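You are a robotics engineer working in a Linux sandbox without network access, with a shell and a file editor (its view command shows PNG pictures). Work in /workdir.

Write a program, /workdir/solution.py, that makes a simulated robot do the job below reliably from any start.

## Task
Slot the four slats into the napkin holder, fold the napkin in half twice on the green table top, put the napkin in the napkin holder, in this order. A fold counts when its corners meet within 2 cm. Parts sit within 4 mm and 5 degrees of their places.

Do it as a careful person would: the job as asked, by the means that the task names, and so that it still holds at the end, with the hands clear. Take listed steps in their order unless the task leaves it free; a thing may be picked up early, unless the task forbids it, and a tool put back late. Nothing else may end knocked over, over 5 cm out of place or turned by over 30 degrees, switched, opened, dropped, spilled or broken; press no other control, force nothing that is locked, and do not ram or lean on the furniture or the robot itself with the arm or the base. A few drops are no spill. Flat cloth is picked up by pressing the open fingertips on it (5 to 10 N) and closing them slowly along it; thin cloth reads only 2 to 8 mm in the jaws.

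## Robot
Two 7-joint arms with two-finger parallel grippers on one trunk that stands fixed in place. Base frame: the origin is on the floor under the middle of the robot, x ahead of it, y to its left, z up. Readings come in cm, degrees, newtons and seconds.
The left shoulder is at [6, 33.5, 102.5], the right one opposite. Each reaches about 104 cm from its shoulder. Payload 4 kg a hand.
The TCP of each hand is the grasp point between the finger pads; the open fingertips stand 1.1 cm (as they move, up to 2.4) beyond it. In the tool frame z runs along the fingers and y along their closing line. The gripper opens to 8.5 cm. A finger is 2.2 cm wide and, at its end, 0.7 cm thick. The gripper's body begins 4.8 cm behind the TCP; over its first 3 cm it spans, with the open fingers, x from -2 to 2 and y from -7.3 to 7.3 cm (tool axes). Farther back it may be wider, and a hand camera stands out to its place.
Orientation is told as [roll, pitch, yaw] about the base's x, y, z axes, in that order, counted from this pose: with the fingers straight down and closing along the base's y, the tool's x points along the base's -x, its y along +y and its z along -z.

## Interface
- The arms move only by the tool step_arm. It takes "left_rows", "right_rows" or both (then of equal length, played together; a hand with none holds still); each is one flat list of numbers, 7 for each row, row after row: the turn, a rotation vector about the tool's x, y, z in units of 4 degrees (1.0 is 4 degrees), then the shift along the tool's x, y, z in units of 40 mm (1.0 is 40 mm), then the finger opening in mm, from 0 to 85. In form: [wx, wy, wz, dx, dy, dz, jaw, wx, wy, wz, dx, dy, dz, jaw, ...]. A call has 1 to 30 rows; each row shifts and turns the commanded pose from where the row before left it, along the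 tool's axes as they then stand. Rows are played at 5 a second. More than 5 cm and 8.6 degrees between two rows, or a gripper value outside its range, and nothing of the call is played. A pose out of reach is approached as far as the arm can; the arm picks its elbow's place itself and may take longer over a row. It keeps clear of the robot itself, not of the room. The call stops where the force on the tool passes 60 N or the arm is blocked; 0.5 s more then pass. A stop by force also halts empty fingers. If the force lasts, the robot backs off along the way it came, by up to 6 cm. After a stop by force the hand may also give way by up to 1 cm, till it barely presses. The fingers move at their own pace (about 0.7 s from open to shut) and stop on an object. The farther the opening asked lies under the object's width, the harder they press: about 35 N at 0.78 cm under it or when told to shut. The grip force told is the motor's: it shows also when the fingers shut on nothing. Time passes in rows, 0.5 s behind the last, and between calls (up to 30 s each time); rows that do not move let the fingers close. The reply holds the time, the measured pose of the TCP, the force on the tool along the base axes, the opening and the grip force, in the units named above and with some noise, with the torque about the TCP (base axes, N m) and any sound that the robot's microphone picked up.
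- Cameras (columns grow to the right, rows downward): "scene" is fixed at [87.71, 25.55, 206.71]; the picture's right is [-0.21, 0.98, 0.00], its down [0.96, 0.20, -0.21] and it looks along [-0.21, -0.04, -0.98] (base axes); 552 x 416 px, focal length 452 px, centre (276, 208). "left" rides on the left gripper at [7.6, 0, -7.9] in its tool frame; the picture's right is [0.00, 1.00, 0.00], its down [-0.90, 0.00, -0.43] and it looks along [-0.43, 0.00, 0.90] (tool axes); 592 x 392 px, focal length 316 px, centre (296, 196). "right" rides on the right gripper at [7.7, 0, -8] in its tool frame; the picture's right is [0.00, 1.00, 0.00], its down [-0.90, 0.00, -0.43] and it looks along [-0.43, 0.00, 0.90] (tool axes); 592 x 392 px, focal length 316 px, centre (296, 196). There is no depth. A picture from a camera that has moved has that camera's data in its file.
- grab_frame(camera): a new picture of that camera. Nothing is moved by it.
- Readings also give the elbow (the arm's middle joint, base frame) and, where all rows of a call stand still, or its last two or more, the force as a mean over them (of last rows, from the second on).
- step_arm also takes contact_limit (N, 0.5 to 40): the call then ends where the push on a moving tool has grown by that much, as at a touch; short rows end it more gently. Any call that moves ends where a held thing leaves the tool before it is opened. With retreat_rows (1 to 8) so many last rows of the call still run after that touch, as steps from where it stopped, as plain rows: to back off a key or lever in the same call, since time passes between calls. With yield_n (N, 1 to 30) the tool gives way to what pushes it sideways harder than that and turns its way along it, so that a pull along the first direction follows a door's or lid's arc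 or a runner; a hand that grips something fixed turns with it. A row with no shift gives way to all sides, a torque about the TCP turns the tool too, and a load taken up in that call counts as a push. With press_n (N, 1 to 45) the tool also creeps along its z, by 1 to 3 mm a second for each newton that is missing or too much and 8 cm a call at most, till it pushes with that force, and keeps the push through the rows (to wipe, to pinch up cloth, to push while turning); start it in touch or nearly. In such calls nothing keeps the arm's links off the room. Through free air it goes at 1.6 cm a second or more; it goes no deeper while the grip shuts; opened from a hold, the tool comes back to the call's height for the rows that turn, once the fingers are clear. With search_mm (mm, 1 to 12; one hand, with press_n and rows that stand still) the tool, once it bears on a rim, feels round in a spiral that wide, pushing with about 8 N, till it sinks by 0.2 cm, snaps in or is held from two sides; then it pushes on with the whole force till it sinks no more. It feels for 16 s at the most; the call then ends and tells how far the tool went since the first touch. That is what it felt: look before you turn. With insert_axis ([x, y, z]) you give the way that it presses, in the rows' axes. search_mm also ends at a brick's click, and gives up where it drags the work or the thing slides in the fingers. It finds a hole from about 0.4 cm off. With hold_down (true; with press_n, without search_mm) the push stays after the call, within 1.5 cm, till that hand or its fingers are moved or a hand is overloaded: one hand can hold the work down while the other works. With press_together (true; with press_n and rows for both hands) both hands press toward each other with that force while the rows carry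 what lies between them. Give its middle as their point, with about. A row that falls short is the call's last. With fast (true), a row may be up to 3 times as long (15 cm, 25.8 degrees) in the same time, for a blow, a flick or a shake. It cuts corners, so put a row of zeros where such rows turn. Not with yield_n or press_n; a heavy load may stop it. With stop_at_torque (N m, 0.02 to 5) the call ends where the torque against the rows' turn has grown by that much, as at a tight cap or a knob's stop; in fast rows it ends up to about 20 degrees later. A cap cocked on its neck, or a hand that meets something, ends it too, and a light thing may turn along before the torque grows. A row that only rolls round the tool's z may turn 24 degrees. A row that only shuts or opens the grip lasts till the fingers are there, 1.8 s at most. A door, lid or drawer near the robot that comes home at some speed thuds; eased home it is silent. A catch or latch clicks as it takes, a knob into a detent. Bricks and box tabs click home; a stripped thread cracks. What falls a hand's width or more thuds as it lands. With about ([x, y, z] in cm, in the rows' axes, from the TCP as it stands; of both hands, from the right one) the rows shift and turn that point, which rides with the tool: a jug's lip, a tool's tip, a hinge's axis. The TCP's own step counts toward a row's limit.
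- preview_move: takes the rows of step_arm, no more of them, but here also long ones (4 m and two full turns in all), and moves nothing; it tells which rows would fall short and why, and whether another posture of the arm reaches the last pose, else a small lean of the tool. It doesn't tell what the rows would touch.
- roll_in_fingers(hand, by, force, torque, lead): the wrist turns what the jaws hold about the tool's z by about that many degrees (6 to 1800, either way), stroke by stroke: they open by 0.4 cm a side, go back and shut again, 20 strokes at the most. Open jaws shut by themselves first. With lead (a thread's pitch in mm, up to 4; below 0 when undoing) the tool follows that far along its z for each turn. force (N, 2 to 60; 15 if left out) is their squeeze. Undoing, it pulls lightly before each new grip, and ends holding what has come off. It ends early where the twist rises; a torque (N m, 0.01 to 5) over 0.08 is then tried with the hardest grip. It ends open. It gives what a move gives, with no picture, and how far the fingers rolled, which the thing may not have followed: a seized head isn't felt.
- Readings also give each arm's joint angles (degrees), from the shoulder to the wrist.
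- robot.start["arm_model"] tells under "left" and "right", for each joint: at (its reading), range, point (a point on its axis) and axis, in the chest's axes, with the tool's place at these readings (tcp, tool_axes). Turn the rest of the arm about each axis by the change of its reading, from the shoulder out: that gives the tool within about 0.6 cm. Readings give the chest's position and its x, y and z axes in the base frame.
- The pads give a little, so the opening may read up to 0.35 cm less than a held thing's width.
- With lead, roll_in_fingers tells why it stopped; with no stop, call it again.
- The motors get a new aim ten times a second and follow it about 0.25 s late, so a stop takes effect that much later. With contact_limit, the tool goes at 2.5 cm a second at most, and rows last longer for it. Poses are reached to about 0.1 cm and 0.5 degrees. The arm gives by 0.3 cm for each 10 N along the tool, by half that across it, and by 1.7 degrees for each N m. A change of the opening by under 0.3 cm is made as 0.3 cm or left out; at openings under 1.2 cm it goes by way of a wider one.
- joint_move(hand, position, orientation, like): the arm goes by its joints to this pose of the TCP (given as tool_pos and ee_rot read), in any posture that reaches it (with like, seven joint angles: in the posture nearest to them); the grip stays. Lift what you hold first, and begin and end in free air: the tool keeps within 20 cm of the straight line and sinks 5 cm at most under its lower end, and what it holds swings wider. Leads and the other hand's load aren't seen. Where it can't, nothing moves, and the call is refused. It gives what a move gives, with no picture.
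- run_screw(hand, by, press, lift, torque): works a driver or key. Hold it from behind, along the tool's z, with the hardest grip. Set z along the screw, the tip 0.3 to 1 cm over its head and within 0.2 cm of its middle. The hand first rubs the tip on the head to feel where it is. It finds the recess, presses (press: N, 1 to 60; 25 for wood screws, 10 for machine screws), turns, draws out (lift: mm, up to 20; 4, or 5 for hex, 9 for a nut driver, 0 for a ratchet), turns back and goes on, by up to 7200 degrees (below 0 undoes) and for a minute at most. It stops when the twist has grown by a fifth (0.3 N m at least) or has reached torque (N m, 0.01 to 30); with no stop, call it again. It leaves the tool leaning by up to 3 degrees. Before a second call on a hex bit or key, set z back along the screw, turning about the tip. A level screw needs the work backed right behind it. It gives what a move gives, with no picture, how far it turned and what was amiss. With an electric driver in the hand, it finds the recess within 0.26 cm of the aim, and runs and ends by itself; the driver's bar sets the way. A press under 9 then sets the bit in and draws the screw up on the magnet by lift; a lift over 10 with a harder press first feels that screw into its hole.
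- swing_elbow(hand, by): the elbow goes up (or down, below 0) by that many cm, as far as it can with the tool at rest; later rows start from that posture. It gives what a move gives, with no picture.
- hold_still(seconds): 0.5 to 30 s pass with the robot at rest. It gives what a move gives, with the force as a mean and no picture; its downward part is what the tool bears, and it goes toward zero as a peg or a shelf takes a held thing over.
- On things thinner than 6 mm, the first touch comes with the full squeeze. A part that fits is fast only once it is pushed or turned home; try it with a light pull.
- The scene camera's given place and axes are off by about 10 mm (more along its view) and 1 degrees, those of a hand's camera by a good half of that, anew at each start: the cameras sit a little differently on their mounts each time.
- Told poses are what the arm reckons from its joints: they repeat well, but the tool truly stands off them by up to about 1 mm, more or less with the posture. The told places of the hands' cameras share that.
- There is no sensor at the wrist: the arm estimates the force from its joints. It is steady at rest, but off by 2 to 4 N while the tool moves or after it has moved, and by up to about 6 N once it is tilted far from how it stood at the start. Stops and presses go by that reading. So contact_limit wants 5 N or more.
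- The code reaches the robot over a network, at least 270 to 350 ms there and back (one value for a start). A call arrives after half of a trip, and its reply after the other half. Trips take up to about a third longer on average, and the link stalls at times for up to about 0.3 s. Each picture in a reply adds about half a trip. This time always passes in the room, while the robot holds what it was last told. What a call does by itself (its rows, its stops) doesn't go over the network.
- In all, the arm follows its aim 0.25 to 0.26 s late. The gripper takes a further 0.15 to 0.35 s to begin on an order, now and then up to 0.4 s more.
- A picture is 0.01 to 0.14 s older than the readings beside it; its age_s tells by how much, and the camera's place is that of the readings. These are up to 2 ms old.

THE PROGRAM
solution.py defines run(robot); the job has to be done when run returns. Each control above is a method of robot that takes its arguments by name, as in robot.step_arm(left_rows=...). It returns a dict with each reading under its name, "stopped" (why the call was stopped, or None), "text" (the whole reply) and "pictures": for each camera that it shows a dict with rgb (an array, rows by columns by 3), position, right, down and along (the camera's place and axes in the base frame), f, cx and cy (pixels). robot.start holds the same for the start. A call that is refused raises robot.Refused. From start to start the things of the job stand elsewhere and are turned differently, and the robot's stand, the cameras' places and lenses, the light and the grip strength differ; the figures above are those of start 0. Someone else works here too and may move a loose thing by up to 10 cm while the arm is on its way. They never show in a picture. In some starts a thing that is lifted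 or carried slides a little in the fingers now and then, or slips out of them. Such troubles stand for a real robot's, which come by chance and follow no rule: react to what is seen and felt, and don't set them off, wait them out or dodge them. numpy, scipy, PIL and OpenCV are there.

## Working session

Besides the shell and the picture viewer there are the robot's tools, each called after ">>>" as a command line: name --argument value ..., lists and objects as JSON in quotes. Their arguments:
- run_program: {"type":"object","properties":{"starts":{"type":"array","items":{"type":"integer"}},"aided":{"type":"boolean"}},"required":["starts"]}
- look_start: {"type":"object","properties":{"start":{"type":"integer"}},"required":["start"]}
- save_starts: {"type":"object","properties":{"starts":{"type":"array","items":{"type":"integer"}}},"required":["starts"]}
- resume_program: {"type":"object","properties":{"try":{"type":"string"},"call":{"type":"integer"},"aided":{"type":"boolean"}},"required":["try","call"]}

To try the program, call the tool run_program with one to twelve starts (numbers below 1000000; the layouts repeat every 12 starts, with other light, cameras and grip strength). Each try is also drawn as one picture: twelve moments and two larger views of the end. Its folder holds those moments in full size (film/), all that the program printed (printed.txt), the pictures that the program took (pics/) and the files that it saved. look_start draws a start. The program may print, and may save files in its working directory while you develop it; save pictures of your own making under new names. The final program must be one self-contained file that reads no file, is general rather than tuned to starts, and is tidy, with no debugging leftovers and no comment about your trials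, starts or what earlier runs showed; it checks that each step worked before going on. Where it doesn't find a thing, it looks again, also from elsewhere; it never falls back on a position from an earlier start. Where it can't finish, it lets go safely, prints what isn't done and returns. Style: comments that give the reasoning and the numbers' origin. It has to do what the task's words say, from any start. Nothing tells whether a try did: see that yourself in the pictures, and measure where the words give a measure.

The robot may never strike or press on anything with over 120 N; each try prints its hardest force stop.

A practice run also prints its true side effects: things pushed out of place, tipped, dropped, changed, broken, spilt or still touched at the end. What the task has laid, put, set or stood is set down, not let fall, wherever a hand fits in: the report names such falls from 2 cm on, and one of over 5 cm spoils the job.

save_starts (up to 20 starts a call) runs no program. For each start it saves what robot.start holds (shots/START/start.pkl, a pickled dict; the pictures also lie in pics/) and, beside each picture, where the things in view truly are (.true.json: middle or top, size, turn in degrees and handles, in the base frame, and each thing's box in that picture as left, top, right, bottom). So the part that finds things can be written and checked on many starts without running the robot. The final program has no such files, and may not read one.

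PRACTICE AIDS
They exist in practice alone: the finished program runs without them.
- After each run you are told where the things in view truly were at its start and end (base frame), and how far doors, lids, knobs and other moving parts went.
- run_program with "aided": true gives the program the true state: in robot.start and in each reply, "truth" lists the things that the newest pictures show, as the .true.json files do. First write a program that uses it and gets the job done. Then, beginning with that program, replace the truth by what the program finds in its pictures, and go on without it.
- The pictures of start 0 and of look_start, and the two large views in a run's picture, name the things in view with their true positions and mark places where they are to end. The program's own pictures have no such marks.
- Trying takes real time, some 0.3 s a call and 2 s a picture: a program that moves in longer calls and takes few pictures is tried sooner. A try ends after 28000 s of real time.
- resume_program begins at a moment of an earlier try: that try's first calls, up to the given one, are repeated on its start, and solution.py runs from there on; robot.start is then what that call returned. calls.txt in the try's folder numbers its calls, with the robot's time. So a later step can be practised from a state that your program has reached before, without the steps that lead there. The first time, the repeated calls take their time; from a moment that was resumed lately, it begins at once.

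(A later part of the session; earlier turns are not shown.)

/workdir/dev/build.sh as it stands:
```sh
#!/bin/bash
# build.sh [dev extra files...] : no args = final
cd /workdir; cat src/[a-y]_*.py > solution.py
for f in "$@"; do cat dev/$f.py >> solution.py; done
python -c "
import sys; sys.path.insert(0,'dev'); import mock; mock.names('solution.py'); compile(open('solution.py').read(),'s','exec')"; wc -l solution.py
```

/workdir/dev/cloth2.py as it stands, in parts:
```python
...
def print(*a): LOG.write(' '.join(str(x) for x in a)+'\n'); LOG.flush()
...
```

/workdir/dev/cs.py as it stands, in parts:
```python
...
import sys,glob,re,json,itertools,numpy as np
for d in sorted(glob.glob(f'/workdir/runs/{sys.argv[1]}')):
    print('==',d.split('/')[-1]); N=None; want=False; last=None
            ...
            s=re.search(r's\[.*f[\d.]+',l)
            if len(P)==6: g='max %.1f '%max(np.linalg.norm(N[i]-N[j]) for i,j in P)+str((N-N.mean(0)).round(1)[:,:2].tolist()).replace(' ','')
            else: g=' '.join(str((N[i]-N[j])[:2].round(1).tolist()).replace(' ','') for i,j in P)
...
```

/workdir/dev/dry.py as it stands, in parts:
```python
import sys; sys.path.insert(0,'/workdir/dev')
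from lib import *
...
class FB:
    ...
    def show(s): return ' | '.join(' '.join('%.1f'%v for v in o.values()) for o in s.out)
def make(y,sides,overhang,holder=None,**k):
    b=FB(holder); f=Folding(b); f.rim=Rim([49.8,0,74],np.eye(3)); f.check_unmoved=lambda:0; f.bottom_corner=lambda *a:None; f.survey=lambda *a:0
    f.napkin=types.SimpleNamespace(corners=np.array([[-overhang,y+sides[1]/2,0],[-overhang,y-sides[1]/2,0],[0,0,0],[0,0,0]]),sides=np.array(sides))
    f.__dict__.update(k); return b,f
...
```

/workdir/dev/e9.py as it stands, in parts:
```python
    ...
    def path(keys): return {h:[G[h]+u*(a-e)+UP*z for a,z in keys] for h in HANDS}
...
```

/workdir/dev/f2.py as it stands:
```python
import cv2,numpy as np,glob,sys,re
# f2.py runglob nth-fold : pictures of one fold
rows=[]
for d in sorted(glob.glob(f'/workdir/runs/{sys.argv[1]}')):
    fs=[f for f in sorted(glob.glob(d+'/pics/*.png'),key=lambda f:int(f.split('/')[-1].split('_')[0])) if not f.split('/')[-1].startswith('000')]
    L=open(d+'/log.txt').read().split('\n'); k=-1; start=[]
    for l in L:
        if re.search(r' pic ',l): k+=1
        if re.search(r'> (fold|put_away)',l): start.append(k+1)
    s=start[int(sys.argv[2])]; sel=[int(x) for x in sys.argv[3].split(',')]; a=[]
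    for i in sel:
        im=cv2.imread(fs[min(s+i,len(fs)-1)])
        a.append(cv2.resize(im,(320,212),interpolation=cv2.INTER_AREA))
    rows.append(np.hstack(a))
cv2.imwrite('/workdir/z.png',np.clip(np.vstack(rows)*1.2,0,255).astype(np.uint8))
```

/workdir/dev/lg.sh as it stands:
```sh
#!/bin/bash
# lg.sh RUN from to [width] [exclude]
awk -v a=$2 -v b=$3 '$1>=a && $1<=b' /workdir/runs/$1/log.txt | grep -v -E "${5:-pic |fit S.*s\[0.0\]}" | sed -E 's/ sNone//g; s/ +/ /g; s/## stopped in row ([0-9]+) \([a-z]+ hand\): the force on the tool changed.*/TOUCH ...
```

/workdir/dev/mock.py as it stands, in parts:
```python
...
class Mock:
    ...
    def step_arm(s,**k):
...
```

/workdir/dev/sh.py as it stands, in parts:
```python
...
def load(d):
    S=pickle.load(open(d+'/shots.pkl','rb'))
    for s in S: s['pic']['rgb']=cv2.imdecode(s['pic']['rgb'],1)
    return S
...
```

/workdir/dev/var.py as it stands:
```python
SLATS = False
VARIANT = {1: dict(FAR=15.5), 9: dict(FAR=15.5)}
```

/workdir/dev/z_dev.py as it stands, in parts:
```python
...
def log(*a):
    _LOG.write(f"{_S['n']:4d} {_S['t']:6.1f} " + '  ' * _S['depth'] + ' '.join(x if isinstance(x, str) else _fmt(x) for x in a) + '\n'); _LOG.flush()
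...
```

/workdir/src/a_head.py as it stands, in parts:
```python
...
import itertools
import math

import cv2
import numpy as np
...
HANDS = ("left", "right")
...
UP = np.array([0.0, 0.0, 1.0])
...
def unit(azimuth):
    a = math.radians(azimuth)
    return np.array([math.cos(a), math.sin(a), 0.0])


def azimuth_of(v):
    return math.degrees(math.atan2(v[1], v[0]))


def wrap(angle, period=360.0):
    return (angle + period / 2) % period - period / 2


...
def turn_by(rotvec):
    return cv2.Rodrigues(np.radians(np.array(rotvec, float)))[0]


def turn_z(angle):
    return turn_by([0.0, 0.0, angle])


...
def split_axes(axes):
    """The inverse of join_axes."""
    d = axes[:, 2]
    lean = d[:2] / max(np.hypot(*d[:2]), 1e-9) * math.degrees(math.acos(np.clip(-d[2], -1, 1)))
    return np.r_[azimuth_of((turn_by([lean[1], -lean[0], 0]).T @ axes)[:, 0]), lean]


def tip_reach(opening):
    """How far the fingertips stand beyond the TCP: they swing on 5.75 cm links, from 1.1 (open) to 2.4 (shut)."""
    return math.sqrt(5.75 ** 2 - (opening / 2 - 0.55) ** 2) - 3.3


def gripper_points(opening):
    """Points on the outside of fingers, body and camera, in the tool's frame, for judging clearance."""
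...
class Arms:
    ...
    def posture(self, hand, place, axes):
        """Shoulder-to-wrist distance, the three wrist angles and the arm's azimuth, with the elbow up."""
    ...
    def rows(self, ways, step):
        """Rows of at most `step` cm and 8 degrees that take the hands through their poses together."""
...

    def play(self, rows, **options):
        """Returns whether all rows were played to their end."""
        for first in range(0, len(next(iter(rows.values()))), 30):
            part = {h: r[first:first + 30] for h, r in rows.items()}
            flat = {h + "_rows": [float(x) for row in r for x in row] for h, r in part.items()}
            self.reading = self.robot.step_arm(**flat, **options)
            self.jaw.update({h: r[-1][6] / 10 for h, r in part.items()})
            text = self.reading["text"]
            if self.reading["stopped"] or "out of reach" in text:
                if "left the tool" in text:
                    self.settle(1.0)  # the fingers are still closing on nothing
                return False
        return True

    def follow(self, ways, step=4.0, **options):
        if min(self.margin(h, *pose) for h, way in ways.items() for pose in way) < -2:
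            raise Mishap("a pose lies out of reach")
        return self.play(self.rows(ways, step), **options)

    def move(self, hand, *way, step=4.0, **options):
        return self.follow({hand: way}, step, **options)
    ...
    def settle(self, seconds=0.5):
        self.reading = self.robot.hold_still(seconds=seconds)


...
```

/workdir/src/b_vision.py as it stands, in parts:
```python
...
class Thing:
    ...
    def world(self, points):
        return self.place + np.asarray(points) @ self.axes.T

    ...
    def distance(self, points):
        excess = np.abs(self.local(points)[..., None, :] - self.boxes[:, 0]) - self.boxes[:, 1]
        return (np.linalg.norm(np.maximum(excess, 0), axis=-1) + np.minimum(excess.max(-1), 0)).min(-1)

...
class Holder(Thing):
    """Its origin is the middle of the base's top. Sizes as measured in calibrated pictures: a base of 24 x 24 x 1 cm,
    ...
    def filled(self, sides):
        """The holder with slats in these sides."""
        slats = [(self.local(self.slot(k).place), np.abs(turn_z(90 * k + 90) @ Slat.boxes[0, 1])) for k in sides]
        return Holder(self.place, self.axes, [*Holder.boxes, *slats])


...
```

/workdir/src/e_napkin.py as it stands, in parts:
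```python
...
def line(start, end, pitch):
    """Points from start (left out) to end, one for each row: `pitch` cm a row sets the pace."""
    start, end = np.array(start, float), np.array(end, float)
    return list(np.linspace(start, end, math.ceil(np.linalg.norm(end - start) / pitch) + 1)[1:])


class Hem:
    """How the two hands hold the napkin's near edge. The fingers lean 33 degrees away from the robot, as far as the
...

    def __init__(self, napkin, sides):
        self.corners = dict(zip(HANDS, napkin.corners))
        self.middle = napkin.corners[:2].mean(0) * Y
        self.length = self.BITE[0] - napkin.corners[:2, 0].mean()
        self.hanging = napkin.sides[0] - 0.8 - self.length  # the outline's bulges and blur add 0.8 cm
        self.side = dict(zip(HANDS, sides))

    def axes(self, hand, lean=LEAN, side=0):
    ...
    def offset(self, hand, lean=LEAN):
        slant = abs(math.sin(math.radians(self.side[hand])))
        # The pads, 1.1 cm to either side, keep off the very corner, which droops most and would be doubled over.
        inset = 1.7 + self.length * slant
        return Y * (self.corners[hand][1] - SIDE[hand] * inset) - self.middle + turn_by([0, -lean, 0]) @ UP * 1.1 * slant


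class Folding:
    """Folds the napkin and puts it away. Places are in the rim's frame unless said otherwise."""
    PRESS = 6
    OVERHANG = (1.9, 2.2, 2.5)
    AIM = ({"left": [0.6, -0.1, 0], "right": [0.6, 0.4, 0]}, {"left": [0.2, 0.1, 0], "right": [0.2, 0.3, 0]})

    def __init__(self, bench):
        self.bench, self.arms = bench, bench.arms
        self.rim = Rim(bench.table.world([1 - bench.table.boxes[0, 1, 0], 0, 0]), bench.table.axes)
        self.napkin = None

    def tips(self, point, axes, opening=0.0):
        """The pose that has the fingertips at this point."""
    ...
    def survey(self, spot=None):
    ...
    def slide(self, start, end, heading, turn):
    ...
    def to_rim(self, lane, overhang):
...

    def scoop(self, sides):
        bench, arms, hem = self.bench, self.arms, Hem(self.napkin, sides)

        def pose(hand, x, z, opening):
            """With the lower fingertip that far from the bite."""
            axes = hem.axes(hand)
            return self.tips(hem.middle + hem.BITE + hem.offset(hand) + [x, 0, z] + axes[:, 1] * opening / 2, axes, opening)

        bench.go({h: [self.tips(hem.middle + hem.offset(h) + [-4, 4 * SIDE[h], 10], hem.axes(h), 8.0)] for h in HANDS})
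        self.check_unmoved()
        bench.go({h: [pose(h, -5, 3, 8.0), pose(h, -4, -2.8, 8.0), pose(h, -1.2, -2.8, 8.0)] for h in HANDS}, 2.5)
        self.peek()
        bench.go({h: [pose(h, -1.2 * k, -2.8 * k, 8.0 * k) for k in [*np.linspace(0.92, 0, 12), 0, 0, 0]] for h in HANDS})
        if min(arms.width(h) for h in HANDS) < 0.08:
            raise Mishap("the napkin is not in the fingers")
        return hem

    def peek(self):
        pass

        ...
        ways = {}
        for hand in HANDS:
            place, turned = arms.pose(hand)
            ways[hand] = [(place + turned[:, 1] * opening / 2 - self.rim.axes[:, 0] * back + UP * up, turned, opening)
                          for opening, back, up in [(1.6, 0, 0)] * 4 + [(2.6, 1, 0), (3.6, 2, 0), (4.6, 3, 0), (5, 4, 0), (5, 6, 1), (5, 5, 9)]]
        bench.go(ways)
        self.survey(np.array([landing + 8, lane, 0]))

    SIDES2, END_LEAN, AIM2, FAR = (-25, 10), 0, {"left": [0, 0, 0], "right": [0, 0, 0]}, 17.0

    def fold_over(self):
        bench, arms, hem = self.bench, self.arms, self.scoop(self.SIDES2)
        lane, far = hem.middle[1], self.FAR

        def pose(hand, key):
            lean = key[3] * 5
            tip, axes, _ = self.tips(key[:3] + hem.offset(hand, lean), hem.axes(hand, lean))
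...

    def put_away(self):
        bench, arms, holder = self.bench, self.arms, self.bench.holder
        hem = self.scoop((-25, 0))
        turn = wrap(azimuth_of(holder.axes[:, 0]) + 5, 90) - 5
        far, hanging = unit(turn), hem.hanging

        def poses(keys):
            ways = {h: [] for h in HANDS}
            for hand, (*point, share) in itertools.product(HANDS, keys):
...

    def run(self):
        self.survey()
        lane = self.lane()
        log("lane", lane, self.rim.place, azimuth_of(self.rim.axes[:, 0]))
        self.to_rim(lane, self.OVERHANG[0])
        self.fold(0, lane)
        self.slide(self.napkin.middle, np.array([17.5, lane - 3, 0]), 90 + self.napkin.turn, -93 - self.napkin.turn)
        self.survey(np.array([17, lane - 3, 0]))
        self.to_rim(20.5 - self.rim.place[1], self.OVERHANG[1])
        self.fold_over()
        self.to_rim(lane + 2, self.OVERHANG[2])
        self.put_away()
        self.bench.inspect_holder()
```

View /workdir/z.png

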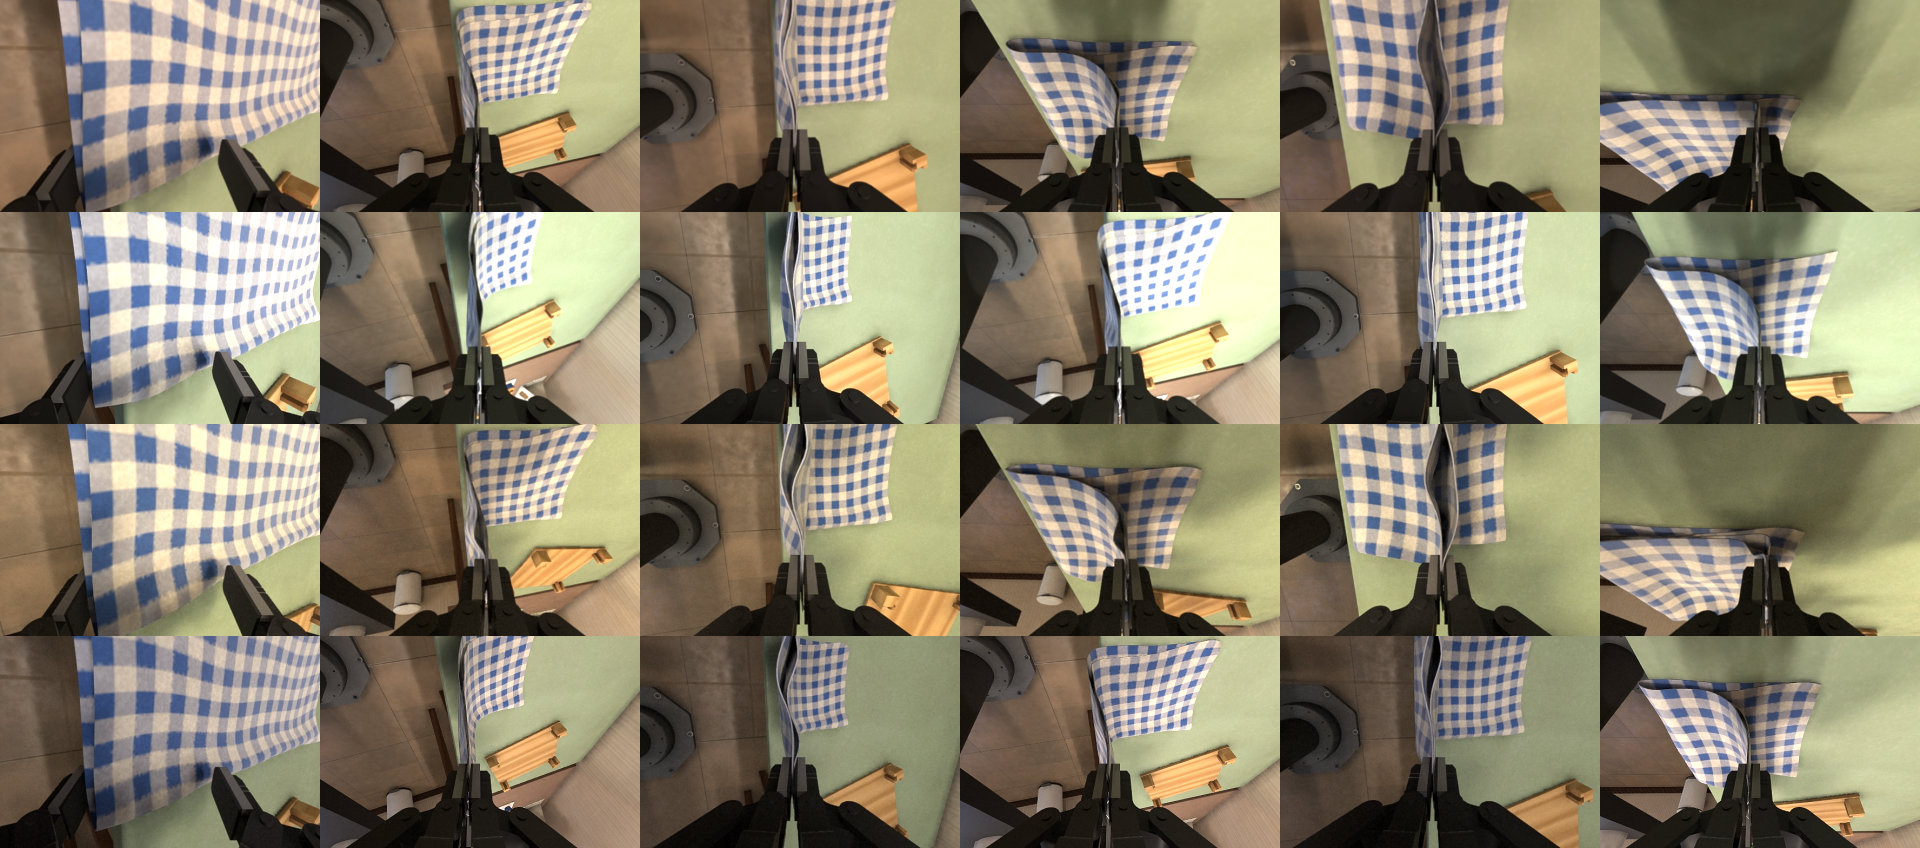

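```bash
cd /workdir; for s in 12 19 21; do awk '$1>=100' runs/027_start$s/log.txt | grep -E " pic " | cut -c1-130 | sed 's/ \+/ /g' | awk 'NR%1==0' | grep -v scene; echo; done; python dev/f2.py '027_start*[291]' 2 3,4,5,6,7,8
```

```text
 101 212.3 pic right N[[67.8,28.5,74.1],[60.7,28.5,82.8],[60.6,28.3,83.2],[67.3,29.0,74.1]] top83.4
 103 215.3 pic left N[[68.3,28.5,74.1],[65.1,28.9,76.9],[65.0,28.8,77.3],[67.7,28.9,74.0]] top77.4
 104 215.3 pic right N[[68.3,28.5,74.1],[65.1,28.9,76.9],[65.1,28.8,77.3],[67.7,28.9,74.0]] top77.4
 109 229.1 pic left N[[68.4,28.2,74.1],[67.8,28.4,75.4],[67.6,28.4,75.4],[67.8,28.6,74.1]] top77.7
 118 248.0 pic left N[[64.0,31.9,74.1],[63.5,32.1,75.4],[63.3,32.1,75.5],[63.4,32.3,74.1]] top77.3
 122 258.3 pic left N[[64.0,31.9,74.1],[63.5,32.1,75.4],[63.3,32.1,75.5],[63.4,32.3,74.1]] top77.1
 123 258.3 pic right N[[64.0,31.9,74.1],[63.5,32.1,75.4],[63.3,32.1,75.5],[63.4,32.3,74.1]] top77.1
 128 275.9 pic left N[[72.9,-5.6,79.5],[74.1,-7.1,80.2],[73.8,-3.5,82.2],[71.5,-3.9,80.9]] top98.8
 129 275.9 pic right N[[72.9,-5.7,79.5],[74.1,-7.1,80.2],[73.8,-3.5,82.2],[71.5,-3.9,80.9]] top98.8
 131 282.6 pic left N[[71.9,-6.7,75.1],[72.2,-8.6,75.2],[70.7,-4.6,75.1],[69.1,-5.6,75.1]] top80.9
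 132 282.6 pic right N[[71.9,-6.7,75.1],[72.2,-8.6,75.2],[70.7,-4.6,75.1],[69.1,-5.6,75.1]] top80.9
 137 295.5 pic right N[[71.9,-6.7,75.1],[72.2,-8.6,75.3],[70.6,-4.7,75.1],[69.1,-5.6,75.1]] top78.4

 101 212.5 pic right N[[66.9,29.2,74.1],[60.6,28.4,83.0],[60.5,28.0,83.2],[66.7,29.4,74.1]] top83.4
 103 215.5 pic left N[[67.2,29.2,74.1],[64.7,29.2,77.1],[64.6,28.8,77.3],[67.0,29.3,74.1]] top77.3
 104 215.5 pic right N[[67.2,29.2,74.1],[64.7,29.2,77.1],[64.6,28.8,77.3],[67.0,29.3,74.1]] top77.3
 109 229.2 pic left N[[67.0,29.1,74.1],[66.6,28.9,75.5],[66.4,28.7,75.4],[66.7,29.3,74.1]] top76.4
 118 247.6 pic left N[[63.4,31.7,74.1],[63.1,31.6,75.5],[62.8,31.4,75.4],[63.2,31.9,74.1]] top76.3
 122 256.2 pic left N[[63.4,31.7,74.1],[63.1,31.5,75.5],[62.8,31.4,75.4],[63.2,31.9,74.1]] top76.3
 123 256.2 pic right N[[63.4,31.7,74.1],[63.1,31.5,75.5],[62.8,31.4,75.4],[63.2,31.9,74.1]] top76.3
 128 272.2 pic left N[[80.6,-12.0,77.4],[81.9,-12.4,77.8],[84.6,-7.4,82.0],[83.0,-6.8,80.4]] top96.6
 129 272.2 pic right N[[80.5,-12.0,77.4],[81.8,-12.4,77.8],[84.6,-7.3,82.0],[82.9,-6.8,80.4]] top96.6
 131 278.2 pic left N[[81.1,-11.4,75.1],[82.7,-11.7,75.1],[81.8,-7.0,75.1],[80.7,-7.3,75.1]] top79.6
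 132 278.2 pic right N[[81.1,-11.4,75.1],[82.7,-11.7,75.1],[81.8,-7.0,75.1],[80.7,-7.3,75.1]] top79.6
 137 290.1 pic right N[[81.1,-11.4,75.1],[82.7,-11.7,75.1],[81.7,-6.9,75.1],[80.7,-7.3,75.1]] top78.4

 102 216.0 pic left N[[65.4,28.3,74.1],[59.0,28.2,82.8],[58.9,28.0,82.9],[65.3,28.5,74.1]] top83.3
 104 217.8 pic right N[[65.4,28.3,74.1],[59.0,28.2,82.8],[58.9,28.0,82.9],[65.3,28.5,74.1]] top83.3
 106 220.9 pic left N[[66.0,28.3,74.1],[63.5,28.6,77.0],[63.4,28.4,77.1],[65.8,28.5,74.1]] top77.3
 107 220.9 pic right N[[66.0,28.3,74.1],[63.5,28.6,77.0],[63.4,28.4,77.1],[65.8,28.5,74.1]] top77.3
 112 234.3 pic left N[[66.0,28.3,74.1],[65.5,28.3,75.4],[65.2,28.1,75.3],[65.8,28.4,74.0]] top76.7
 121 252.6 pic left N[[63.9,31.3,74.1],[63.4,31.4,75.4],[63.0,31.2,75.3],[63.7,31.5,74.0]] top76.5
 125 262.2 pic left N[[63.9,31.3,74.1],[63.4,31.3,75.4],[63.0,31.2,75.3],[63.7,31.5,74.0]] top76.5
 126 262.2 pic right N[[63.9,31.3,74.1],[63.4,31.3,75.4],[63.0,31.2,75.3],[63.7,31.5,74.0]] top76.5
 131 278.8 pic left N[[77.1,-3.7,80.2],[78.5,-3.8,80.8],[78.4,-3.3,82.7],[77.3,-3.9,80.2]] top97.4
 132 278.8 pic right N[[77.1,-3.7,80.2],[78.5,-3.8,80.8],[78.3,-3.3,82.7],[77.3,-3.9,80.2]] top97.4
 134 284.9 pic left N[[74.9,-4.1,75.1],[74.9,-4.7,75.6],[73.4,-4.5,75.4],[75.0,-4.9,75.1]] top79.8
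 135 284.9 pic right N[[74.9,-4.1,75.1],[74.9,-4.7,75.6],[73.4,-4.5,75.4],[75.0,-4.9,75.1]] top79.8
 140 297.5 pic right N[[75.0,-4.1,75.1],[75.1,-4.7,75.6],[73.9,-4.5,75.5],[75.1,-4.9,75.1]] top78.0
```

View /workdir/z.png

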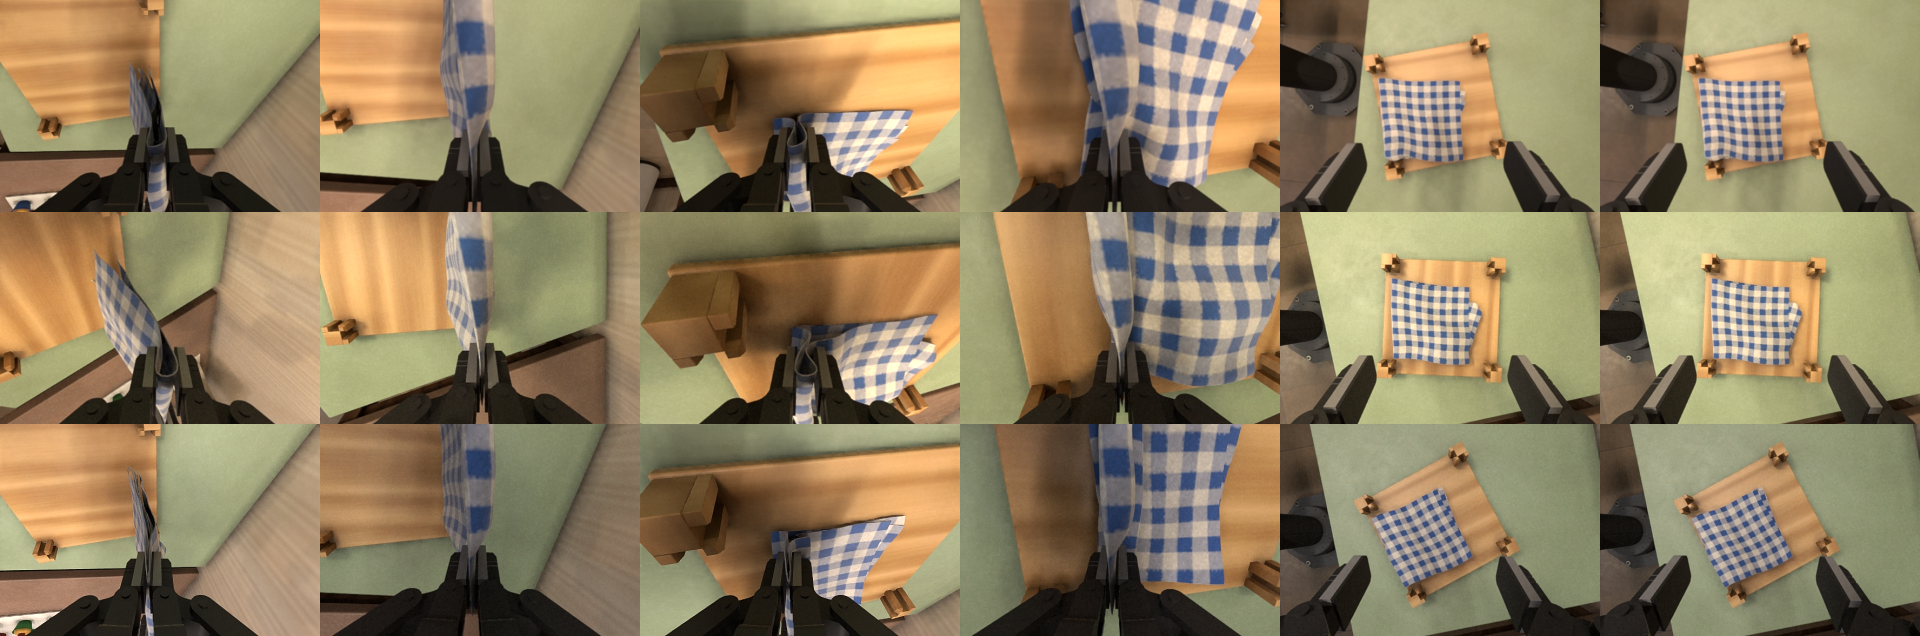

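```bash
cd /workdir; dev/lg.sh 027_start21 113 140 260; dev/lg.sh 027_start12 118 131 260 | grep mv;  dev/lg.sh 027_start13 111 120 220
```

```text
 113 239.1 mv 17 l[54.79,21.66,78.18][1,0,0] F[0.1,-0.9,-0.5] w8.48 j[19,43,-30]
 114 240.6 mv 3 l[54.74,21.67,75.63][1,0,0] F[0.0,-0.7,-0.4] w8.48 j[20,40,-31]
 115 240.6 bare 0.00
 116 243.2 mv 6 l[54.83,21.62,75.39][2,0,0] F[-2.0,-0.4,6.1] w8.53 j[20,40,-31] press_n=6
 117 245.5 mv 7 l[52.42,25.26,75.32][0,0,0] F[0.1,-1.8,5.3] w8.64 j[21,36,-27] press_n=6
 118 247.2 mv 4 l[52.11,25.59,83.86][0,0,0] F[-0.4,0.5,-0.8] w8.48 j[17,47,-24]
 118 247.2 > survey [5.29, -0.19, 0.0]
 119 251.2 mv 15 l[54.11,15.39,111.68][91,1,24] F[-0.6,0.6,-0.9] w8.48 j[18,107,-116]
 121 252.6 < survey O m[55.2,24.5] s[16.6,16.7] t-4.1 f0.93 c[[47.6,33.2],[47.1,17.1],[62.8,16.0],[63.6,31.6]]
 121 252.6 carried [[47.4, 33.43, 74.06], [47.09, 17.25, 74.06]]
 121 252.6 > put_away
 122 259.2 mv 22 l[44.93,34.85,85.44][83,31,-26] F[0.0,-0.7,-0.8] w7.99 j[-44,0,-9] r[45.07,14.81,85.27][90,33,0] F[-0.9,-0.9,-3.3] w7.99 j[37,39,-2]
 123 259.2 bare 0.00
 124 262.2 mv 8 l[51.31,30.81,75.37][82,31,-26] F[0.4,-0.3,-0.5] w7.99 j[-37,-21,-10] r[51.55,18.85,74.93][90,33,0] F[-2.4,-0.9,-2.9] w7.99 j[38,35,-2]
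 127 267.9 mv 15 l[48.68,31.31,76.81][82,31,-26] F[0.7,0.1,1.8] w0.35 j[-37,-22,-10] r[48.85,18.87,76.74][90,33,0] F[-1.5,-1.0,-0.5] w0.41 j[37,36,-3]
 128 274.9 mv 30 l[71.49,4.62,96.42][100,21,-16] F[-0.7,0.2,-0.4] w0.35 j[-15,49,-112] r[74.49,-7.43,96.17][104,15,9] F[0.8,-1.7,-3.5] w0.32 j[14,67,78]
 129 277.0 mv 6 l[77.15,-4.19,96.27][106,18,-14] F[1.0,-0.1,-0.8] w0.35 j[-15,73,-128] r[80.96,-16.06,96.07][108,15,12] F[-0.6,-1.7,-1.8] w0.32 j[12,77,95]
 133 284.9 mv 21 l[65.11,-8.09,78.71][105,17,-14] F[0.7,-0.8,2.6] w0.35 j[-17,33,-127] r[68.97,-19.94,78.41][109,9,10] F[1.7,1.1,1.1] w0.35 j[14,42,92]
 136 289.5 mv 13 l[61.44,-4.54,91.54][106,17,-14] F[0.0,-0.6,-0.2] w6.05 j[-14,42,-129] r[66.99,-22.34,91.99][108,10,11] F[0.0,-2.3,-1.3] w6.05 j[11,56,94]
 136 289.5 > inspect_holder
 137 294.1 mv 17 l[39.01,55.5,99.52][50,0,0] F[0.3,-0.7,-1.2] w8.53 j[-3,66,-12]
 138 296.2 mv 6 r[71.8,-15.18,100.61][78,5,24] F[-0.8,-1.6,-3.0] w8.53 j[-4,79,68]
 140 297.5 fit H[72.53, -11.82, 75.06] y17.51 s[0.9] d [0.06, -0.06, 0.0]
 140 297.5 fit H[72.53, -11.82, 75.06] y17.51 s[0.9] d [0.0, -0.0, 0.0]
 140 297.5 < inspect_holder view
 119 254.5 mv 22 l[45.08,36.18,85.66][82,31,-26] F[0.6,-0.6,1.0] w8.04 j[-49,6,-3] r[45.09,16.41,85.53][90,33,0] F[-1.6,1.2,0.5] w8.01 j[41,42,-4]
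 121 258.3 mv 8 l[51.56,32.21,75.43][82,31,-27] F[0.5,-0.3,0.5] w8.04 j[-43,-20,-2] r[51.67,20.51,75.21][90,33,0] F[-2.0,-0.5,-0.5] w8.01 j[41,39,-2]
 124 264.4 mv 15 l[48.8,32.64,76.92][82,31,-26] F[1.0,-0.3,0.0] w1.09 j[-43,-20,-3] r[48.94,20.37,76.64][90,33,0] F[-0.4,0.7,3.0] w0.64 j[41,40,-5]
 125 271.9 mv 30 l[68.48,3.89,96.96][101,19,-15] F[-0.4,-2.0,1.2] w1.09 j[-15,48,-115] r[71.31,-8.18,96.7][104,14,9] F[-1.0,1.6,-0.1] w0.56 j[16,65,76]
 126 274.1 mv 4 l[71.6,-2.48,96.79][105,17,-14] F[-0.4,-1.8,0.1] w1.09 j[-14,63,-126] r[75.11,-14.47,96.63][107,9,10] F[-1.6,1.8,0.1] w0.25 j[14,78,88]
 130 282.6 mv 21 l[59.09,-6.46,78.69][105,16,-14] F[-0.2,-2.7,0.6] w1.09 j[-16,25,-127] r[62.98,-18.12,78.73][108,10,10] F[-1.1,2.4,6.9] w0.25 j[17,34,84]
 111 244.2 < survey O m[58.7,24.6] s[17.4,17.0] t0.0 f0.88 c[[50.2,32.9],[51.5,16.4],[67.5,16.6],[66.4,32.0]]
 111 244.2 > to_rim -0.48 2.50
 111 244.2 > slide [6.08, -5.18, 0.0] [2.5, -0.48, 0.0] 4.56 -4.56
 112 249.6 mv 16 l[55.87,25.08,78.21][4,0,0] F[-2.5,1.6,-1.5] w8.52 j[13,43,-24]
 113 251.0 mv 3 l[55.82,25.04,75.61][5,0,0] F[0.1,1.0,1.1] w8.52 j[14,39,-24]
 114 251.0 bare 0.00
 115 253.6 mv 6 l[55.85,25.01,75.39][5,0,0] F[-1.5,-0.3,5.3] w8.52 j[14,39,-25] press_n=6
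 116 256.3 mv 9 l[52.42,29.64,75.26][0,0,0] F[0.8,-2.0,7.0] w8.64 j[16,34,-18] press_n=6
 117 257.6 mv 4 l[52.1,29.87,80.16][0,0,0] F[-0.8,1.1,-1.0] w8.52 j[14,41,-16] ## stopped in row 3 (left hand): the held thing left the tool; the commanded pose is now the measured one
 118 259.5 !! Mishap a move was cut short [run:1371, to_rim:1210, slide:1202, go:608]
 118 259.5 end
```

```bash
cd /workdir; cat > dev/pk.py <<'E'
"""pk.py run:call[:x0,y0,x1,y1] ... -> z.png (pictures by call number), -cN columns, -wN width"""
import sys,glob,re,cv2,numpy as np
cols,W=3,480; ims=[]
for a in sys.argv[1:]:
    if a.startswith('-c'): cols=int(a[2:]); continue
    if a.startswith('-w'): W=int(a[2:]); continue
    p=a.split(':'); d=glob.glob('/workdir/runs/'+p[0].replace('/','_start'))[0]
    fs=[f for f in sorted(glob.glob(d+'/pics/*.png'),key=lambda f:int(f.split('/')[-1].split('_')[0])) if not f.split('/')[-1].startswith('000')]
    calls=[int(l.split()[0]) for l in open(d+'/log.txt') if re.search(r'^ *\d+ +[\d.]+ +pic ',l)]
    for c in p[1].split(','):
        im=cv2.imread(fs[calls.index(int(c))])
        if len(p)>2: x0,y0,x1,y1=map(int,p[2].split(',')); im=im[y0:y1,x0:x1]
        im=cv2.resize(im,(W,W*2//3),interpolation=cv2.INTER_CUBIC if im.shape[1]<W else cv2.INTER_AREA); cv2.putText(im,f'{p[0]}:{c}',(3,12),0,.4,(255,255,255)); ims.append(im)
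while len(ims)%cols: ims.append(ims[0]*0)
cv2.imwrite('/workdir/z.png',np.clip(np.vstack([np.hstack(ims[i:i+cols]) for i in range(0,len(ims),cols)])*1.15,0,255).astype(np.uint8))
E
python dev/pk.py 027/12:103,109,122 027/21:106,112,125
```

```text
(no output)
```

View /workdir/z.png

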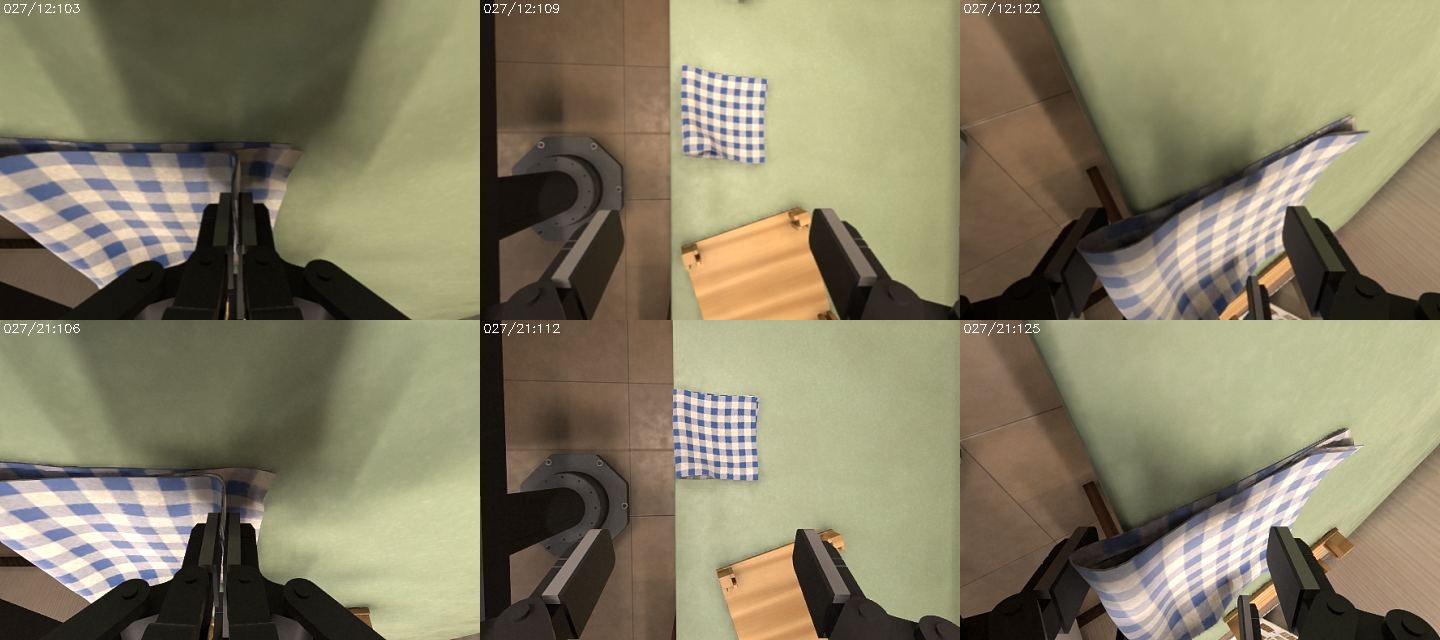

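```bash
cd /workdir; python - <<'E'
s=open('src/a_head.py').read()
a=s.index('    def play(self'); b=s.index('    def follow(self')
s=s[:a]+'''    def play(self, rows, **options):
        """Returns whether all rows were played to their end."""
        first = 0
        while first < len(next(iter(rows.values()))):
            part = {h: r[first:first + 30] for h, r in rows.items()}
            flat = {h + "_rows": [float(x) for row in r for x in row] for h, r in part.items()}
            self.reading = self.robot.step_arm(**flat, **options)
            self.jaw.update({h: r[-1][6] / 10 for h, r in part.items()})
            lost = re.search(r"row (\\d+).*left the tool", self.reading["text"])
            if lost and all(r[int(lost[1]) - 1][6] > 0 for r in part.values()):
                first += int(lost[1])  # open fingers that only rested on the cloth have lost nothing
                continue
            if lost:
                self.settle(1.0)  # the fingers are still closing on nothing
            if self.reading["stopped"] or "out of reach" in self.reading["text"]:
                return False
            first += 30
        return True

'''+s[b:]
s=s.replace('import math\n','import math\nimport re\n')
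open('src/a_head.py','w').write(s)

s=open('src/e_napkin.py').read()
s=s.replace("def __init__(self, napkin, sides):","def __init__(self, napkin, sides, insets=(1.7, 1.7)):").replace("        self.side = dict(zip(HANDS, sides))\n","        self.side, self.inset = dict(zip(HANDS, sides)), dict(zip(HANDS, insets))\n")
s=s.replace("inset = 1.7 + self.length * slant","inset = self.inset[hand] + self.length * slant")
s=s.replace("def scoop(self, sides):","def scoop(self, *how):").replace("Hem(self.napkin, sides)","Hem(self.napkin, *how)")
a=s.index('    def put_away(self):'); b=s.index('    def run(self):')
s=s[:a]+'''    SIDES3, INSETS3, LEAN3, BULGE, HINGE, END = (-20, 7), (3.0, 1.7), 10, 1.0, 8.2, -7.8

    def put_away(self):
        bench, arms, holder = self.bench, self.arms, self.bench.holder
        hem = self.scoop(self.SIDES3, self.INSETS3)
        turn = wrap(azimuth_of(holder.axes[:, 0]) - 10, 90) + 10
        far, hanging = unit(turn), hem.hanging

        def poses(keys):
            ways = {h: [] for h in HANDS}
            for hand, (*point, share) in itertools.product(HANDS, keys):
                lean = hem.LEAN + (self.LEAN3 - hem.LEAN) * share
                tip = point + turn_z(turn * share) @ hem.offset(hand, lean)
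                axes = turn_z(turn * share) @ hem.axes(hand, lean)
                outward = unit(azimuth_of(tip - arms.shoulder[hand]))
                for extra in range(40):
                    leaning = turn_by(np.cross(outward, UP) * extra) @ axes
                    pose = tip - leaning[:, 2] * tip_reach(0), leaning, 0
                    if arms.posture(hand, *pose[:2])[0] < 72:
                        break
                ways[hand].append(pose)
            return ways

        start = [*self.rim.world(hem.middle + hem.BITE), 0]
        lifted = [*self.rim.world(hem.middle + [6, 0, hanging + 7.5]), 0]
        over, landed = ([*holder.place + far * self.HINGE + UP * (hanging + z), 1] for z in (6.5, 0.5))
        down = np.array([*holder.place + far * (self.END + hem.length) + UP * 0.8, 1])
        lay = [landed + (down - landed) * t + np.r_[UP - far, 0] * 2 * self.BULGE * t * (1 - t) for t in np.linspace(0, 1, 19)[1:]]
        bench.go(poses(line(start, lifted, 1.8) + line(lifted, over, 1.8)))
        arms.settle(1.0)
        self.peek()
        bench.go(poses(line(over, landed, 1.2) + lay))
        self.peek()
        now = {h: arms.pose(h) for h in HANDS}
        bench.go({h: [(place + axes[:, 1] * 0.4 - axes[:, 2] * up, axes, opening)
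                      for opening, up in [(1.6, 0)] * 3 + [(2.6, 0.3), (3.6, 0.6), (3.6, 0.9), (3.6, 1.2), (4.2, 2), (5, 3), (6, 4), (6, 8), (6, 14)]]
                  for h, (place, axes) in now.items()})

'''+s[b:]
s=s.replace('''        self.to_rim(lane + 2, self.OVERHANG[2])
''','''        self.slide(self.napkin.middle, np.array([13.5, lane, 0]), 90 + self.napkin.turn, -184 - self.napkin.turn)
        self.survey(np.array([13.5, lane, 0]))
        self.to_rim(lane + 2, self.OVERHANG[2])
''').replace('''AIM2, FAR = (-25, 10), 0, {"left": [0, 0, 0], "right": [0, 0, 0]}, 17.0''','''AIM2, FAR = (-25, 10), 0, {"left": [0.4, 0, 0], "right": [0.4, 0, 0]}, 16.5''').replace("(1.9, 2.2, 2.5)","(1.9, 2.2, 2.3)")
s=s.replace('''AIM = ({"left": [0.6, -0.1, 0], "right": [0.6, 0.4, 0]}''','''AIM = ({"left": [0.6, -0.2, 0], "right": [0.6, 0.2, 0]}''')
open('src/e_napkin.py','w').write(s)
s=open('dev/cs.py').read()
s=s.replace("str((N-N.mean(0)).round(1)[:,:2].tolist())","str((N-N[N[:,2].argmin()]).round(1).tolist())")
open('dev/cs.py','w').write(s)
E
cat > /tmp/t.py <<'E'
import sys; sys.path.insert(0,'/workdir/dev')
from dry import *
for hx,hy,yaw in ((66.6,-10.3,17),(74.7,-11.8,75),(74.7,-11.8,54),(74.7,-11.8,56),(64,-9,45),(71,-13,0),(66.6,-6,60)):
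    H=Holder([hx,hy,75],turn_z(yaw)).filled(range(4))
    b,f=make(25,(16.6,16.8),2.3,H); cl=[]
    go=b.go
    def g(ways,step=4):
        go(ways,step); cl.append(min(H.distance(p[0]+gripper_points(p[2])@p[1].T)[(p[0]+gripper_points(p[2])@p[1].T)[:,2]>76.6].min() for w in ways.values() for p in w))
    b.go=g; f.put_away(); print(hx,hy,yaw,b.show(),np.round(cl[-2:],1),[split_axes(b.last[h][1]).round() for h in HANDS])
E
python /tmp/t.py
```

```text
66.6 -10.3 17 0.6 4.7 10.6 | -0.2 3.4 2.9 | 0.2 3.5 3.0 | 0.6 1.5 3.4 | 2.3 1.9 3.4 | 2.5 6.7 3.4 [1.1 0.6] [array([105.,  15., -16.]), array([108.,   7.,  10.])]
74.7 -11.8 75 0.6 4.7 10.6 | -0.2 3.4 2.9 | 0.2 3.5 3.0 | 0.6 1.5 3.4 | 1.4 1.5 3.4 | 4.7 7.0 3.4 [1.1 0.6] [array([ 73.,   4., -22.]), array([76., 11.,  4.])]
74.7 -11.8 54 0.6 4.7 10.6 | -0.2 3.4 2.9 | 0.2 3.5 3.0 | -0.8 1.5 2.4 | -1.9 1.4 2.4 | 0.6 -0.3 3.4 [1.1 0.6] [array([142.,  22.,  -4.]), array([145.,   0.,  12.])]
74.7 -11.8 56 0.6 4.7 10.6 | -0.2 3.4 2.9 | 0.2 3.5 3.0 | 0.6 2.9 3.4 | 1.5 3.3 3.4 | 1.4 7.1 3.5 [0.8 0.3] [array([ 53.,  -0., -24.]), array([57., 12.,  0.])]
64 -9 45 0.6 4.7 10.6 | -0.2 3.4 2.9 | 0.2 3.5 3.0 | 0.6 1.6 3.2 | -1.9 1.4 3.2 | 0.2 6.9 3.4 [1.1 0.6] [array([133.,  21.,  -7.]), array([136.,   2.,  12.])]
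71 -13 0 0.6 4.7 10.6 | -0.2 3.4 2.9 | 0.2 3.5 3.0 | 0.6 1.9 3.4 | 1.4 1.6 3.4 | 7.6 6.3 3.4 [1.1 0.6] [array([ 88.,  10., -20.]), array([91., 10.,  7.])]
66.6 -6 60 0.6 4.7 10.6 | -0.2 3.4 2.9 | 0.2 3.5 3.0 | 0.6 4.0 3.4 | 1.4 4.6 3.4 | 9.0 4.7 3.4 [1.1 0.6] [array([ 58.,  -2., -22.]), array([61., 12.,  1.])]
```

```bash
cd /workdir; sed -i 's/turn = wrap(azimuth_of(holder.axes\[:, 0\]) - 10, 90) + 10/turn = wrap(azimuth_of(holder.axes[:, 0]) + 7, 90) - 7/' src/e_napkin.py; sed -i 's/^for hx,hy,yaw in .*/for hx,hy,yaw in ((74.7,-11.8,37),(74.7,-11.8,39),(64,-9,37),(64,-9,39),(66,-6,37),(71,-13,39)):/' /tmp/t.py; python /tmp/t.py; python - <<'E'
import json,glob
for n in range(12):
    T=json.load(open(glob.glob(f'/workdir/shots/{n}/pics/*scene.true.json')[0]))['things']
    h=[t for t in T if t['name']=='napkin holder' and 'centre' in t][0]; print(n,h['centre'][:2],round((h['yaw']+52)%90-52),end=' | ')
E
echo 'SLATS = False
VARIANT = {}' > dev/var.py; dev/build.sh z_dev cl var
```

```text
74.7 -11.8 37 0.6 4.7 10.6 | -0.2 3.4 2.9 | 0.2 3.5 3.0 | 0.6 1.4 3.3 | 0.6 1.4 3.2 | 0.7 4.7 3.4 [1.1 0.6] [array([125.,  20., -10.]), array([128.,   4.,  12.])]
74.7 -11.8 39 0.6 4.7 10.6 | -0.2 3.4 2.9 | 0.2 3.5 3.0 | -0.2 4.0 1.8 | 0.0 5.6 1.7 | 1.3 8.6 2.9 [ 0.2 -0.3] [array([ 34.,   2., -27.]), array([40., 12., -3.])]
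64 -9 37 0.6 4.7 10.6 | -0.2 3.4 2.9 | 0.2 3.5 3.0 | 0.6 1.6 3.3 | -1.9 1.4 3.3 | -1.8 8.4 3.4 [1.1 0.6] [array([125.,  20., -10.]), array([128.,   4.,  12.])]
64 -9 39 0.6 4.7 10.6 | -0.2 3.4 2.9 | 0.2 3.5 3.0 | 0.6 4.0 2.7 | 1.4 5.3 2.7 | 2.2 5.3 3.4 [1.1 0.6] [array([ 37., -10., -20.]), array([40., 12., -3.])]
66 -6 37 0.6 4.7 10.6 | -0.2 3.4 2.9 | 0.2 3.5 3.0 | 0.6 1.5 3.2 | -0.7 1.5 3.2 | -0.5 9.2 3.4 [1.1 0.6] [array([125.,  20., -10.]), array([128.,   4.,  12.])]
71 -13 39 0.6 4.7 10.6 | -0.2 3.4 2.9 | 0.2 3.5 3.0 | 0.6 4.0 2.2 | 1.4 6.7 2.2 | 0.4 6.8 3.5 [0.6 0.1] [array([ 36.,  -3., -24.]), array([40., 12., -3.])]
0 [66.6, -10.3] 17 | 1 [68.3, -7.4] 18 | 2 [67.8, -7.4] -1 | 3 [73.1, -8.2] -27 | 4 [71.3, -13.0] 34 | 5 [64.1, -9.2] 2 | 6 [70.8, -8.5] 28 | 7 [74.6, -11.8] -15 | 8 [66.6, -6.0] 1 | 9 [72.5, -11.8] 18 | 10 [71.2, -7.2] -18 | 11 [69.6, -6.3] -5 | UNDEFINED _F in _brief
1500 solution.py
```

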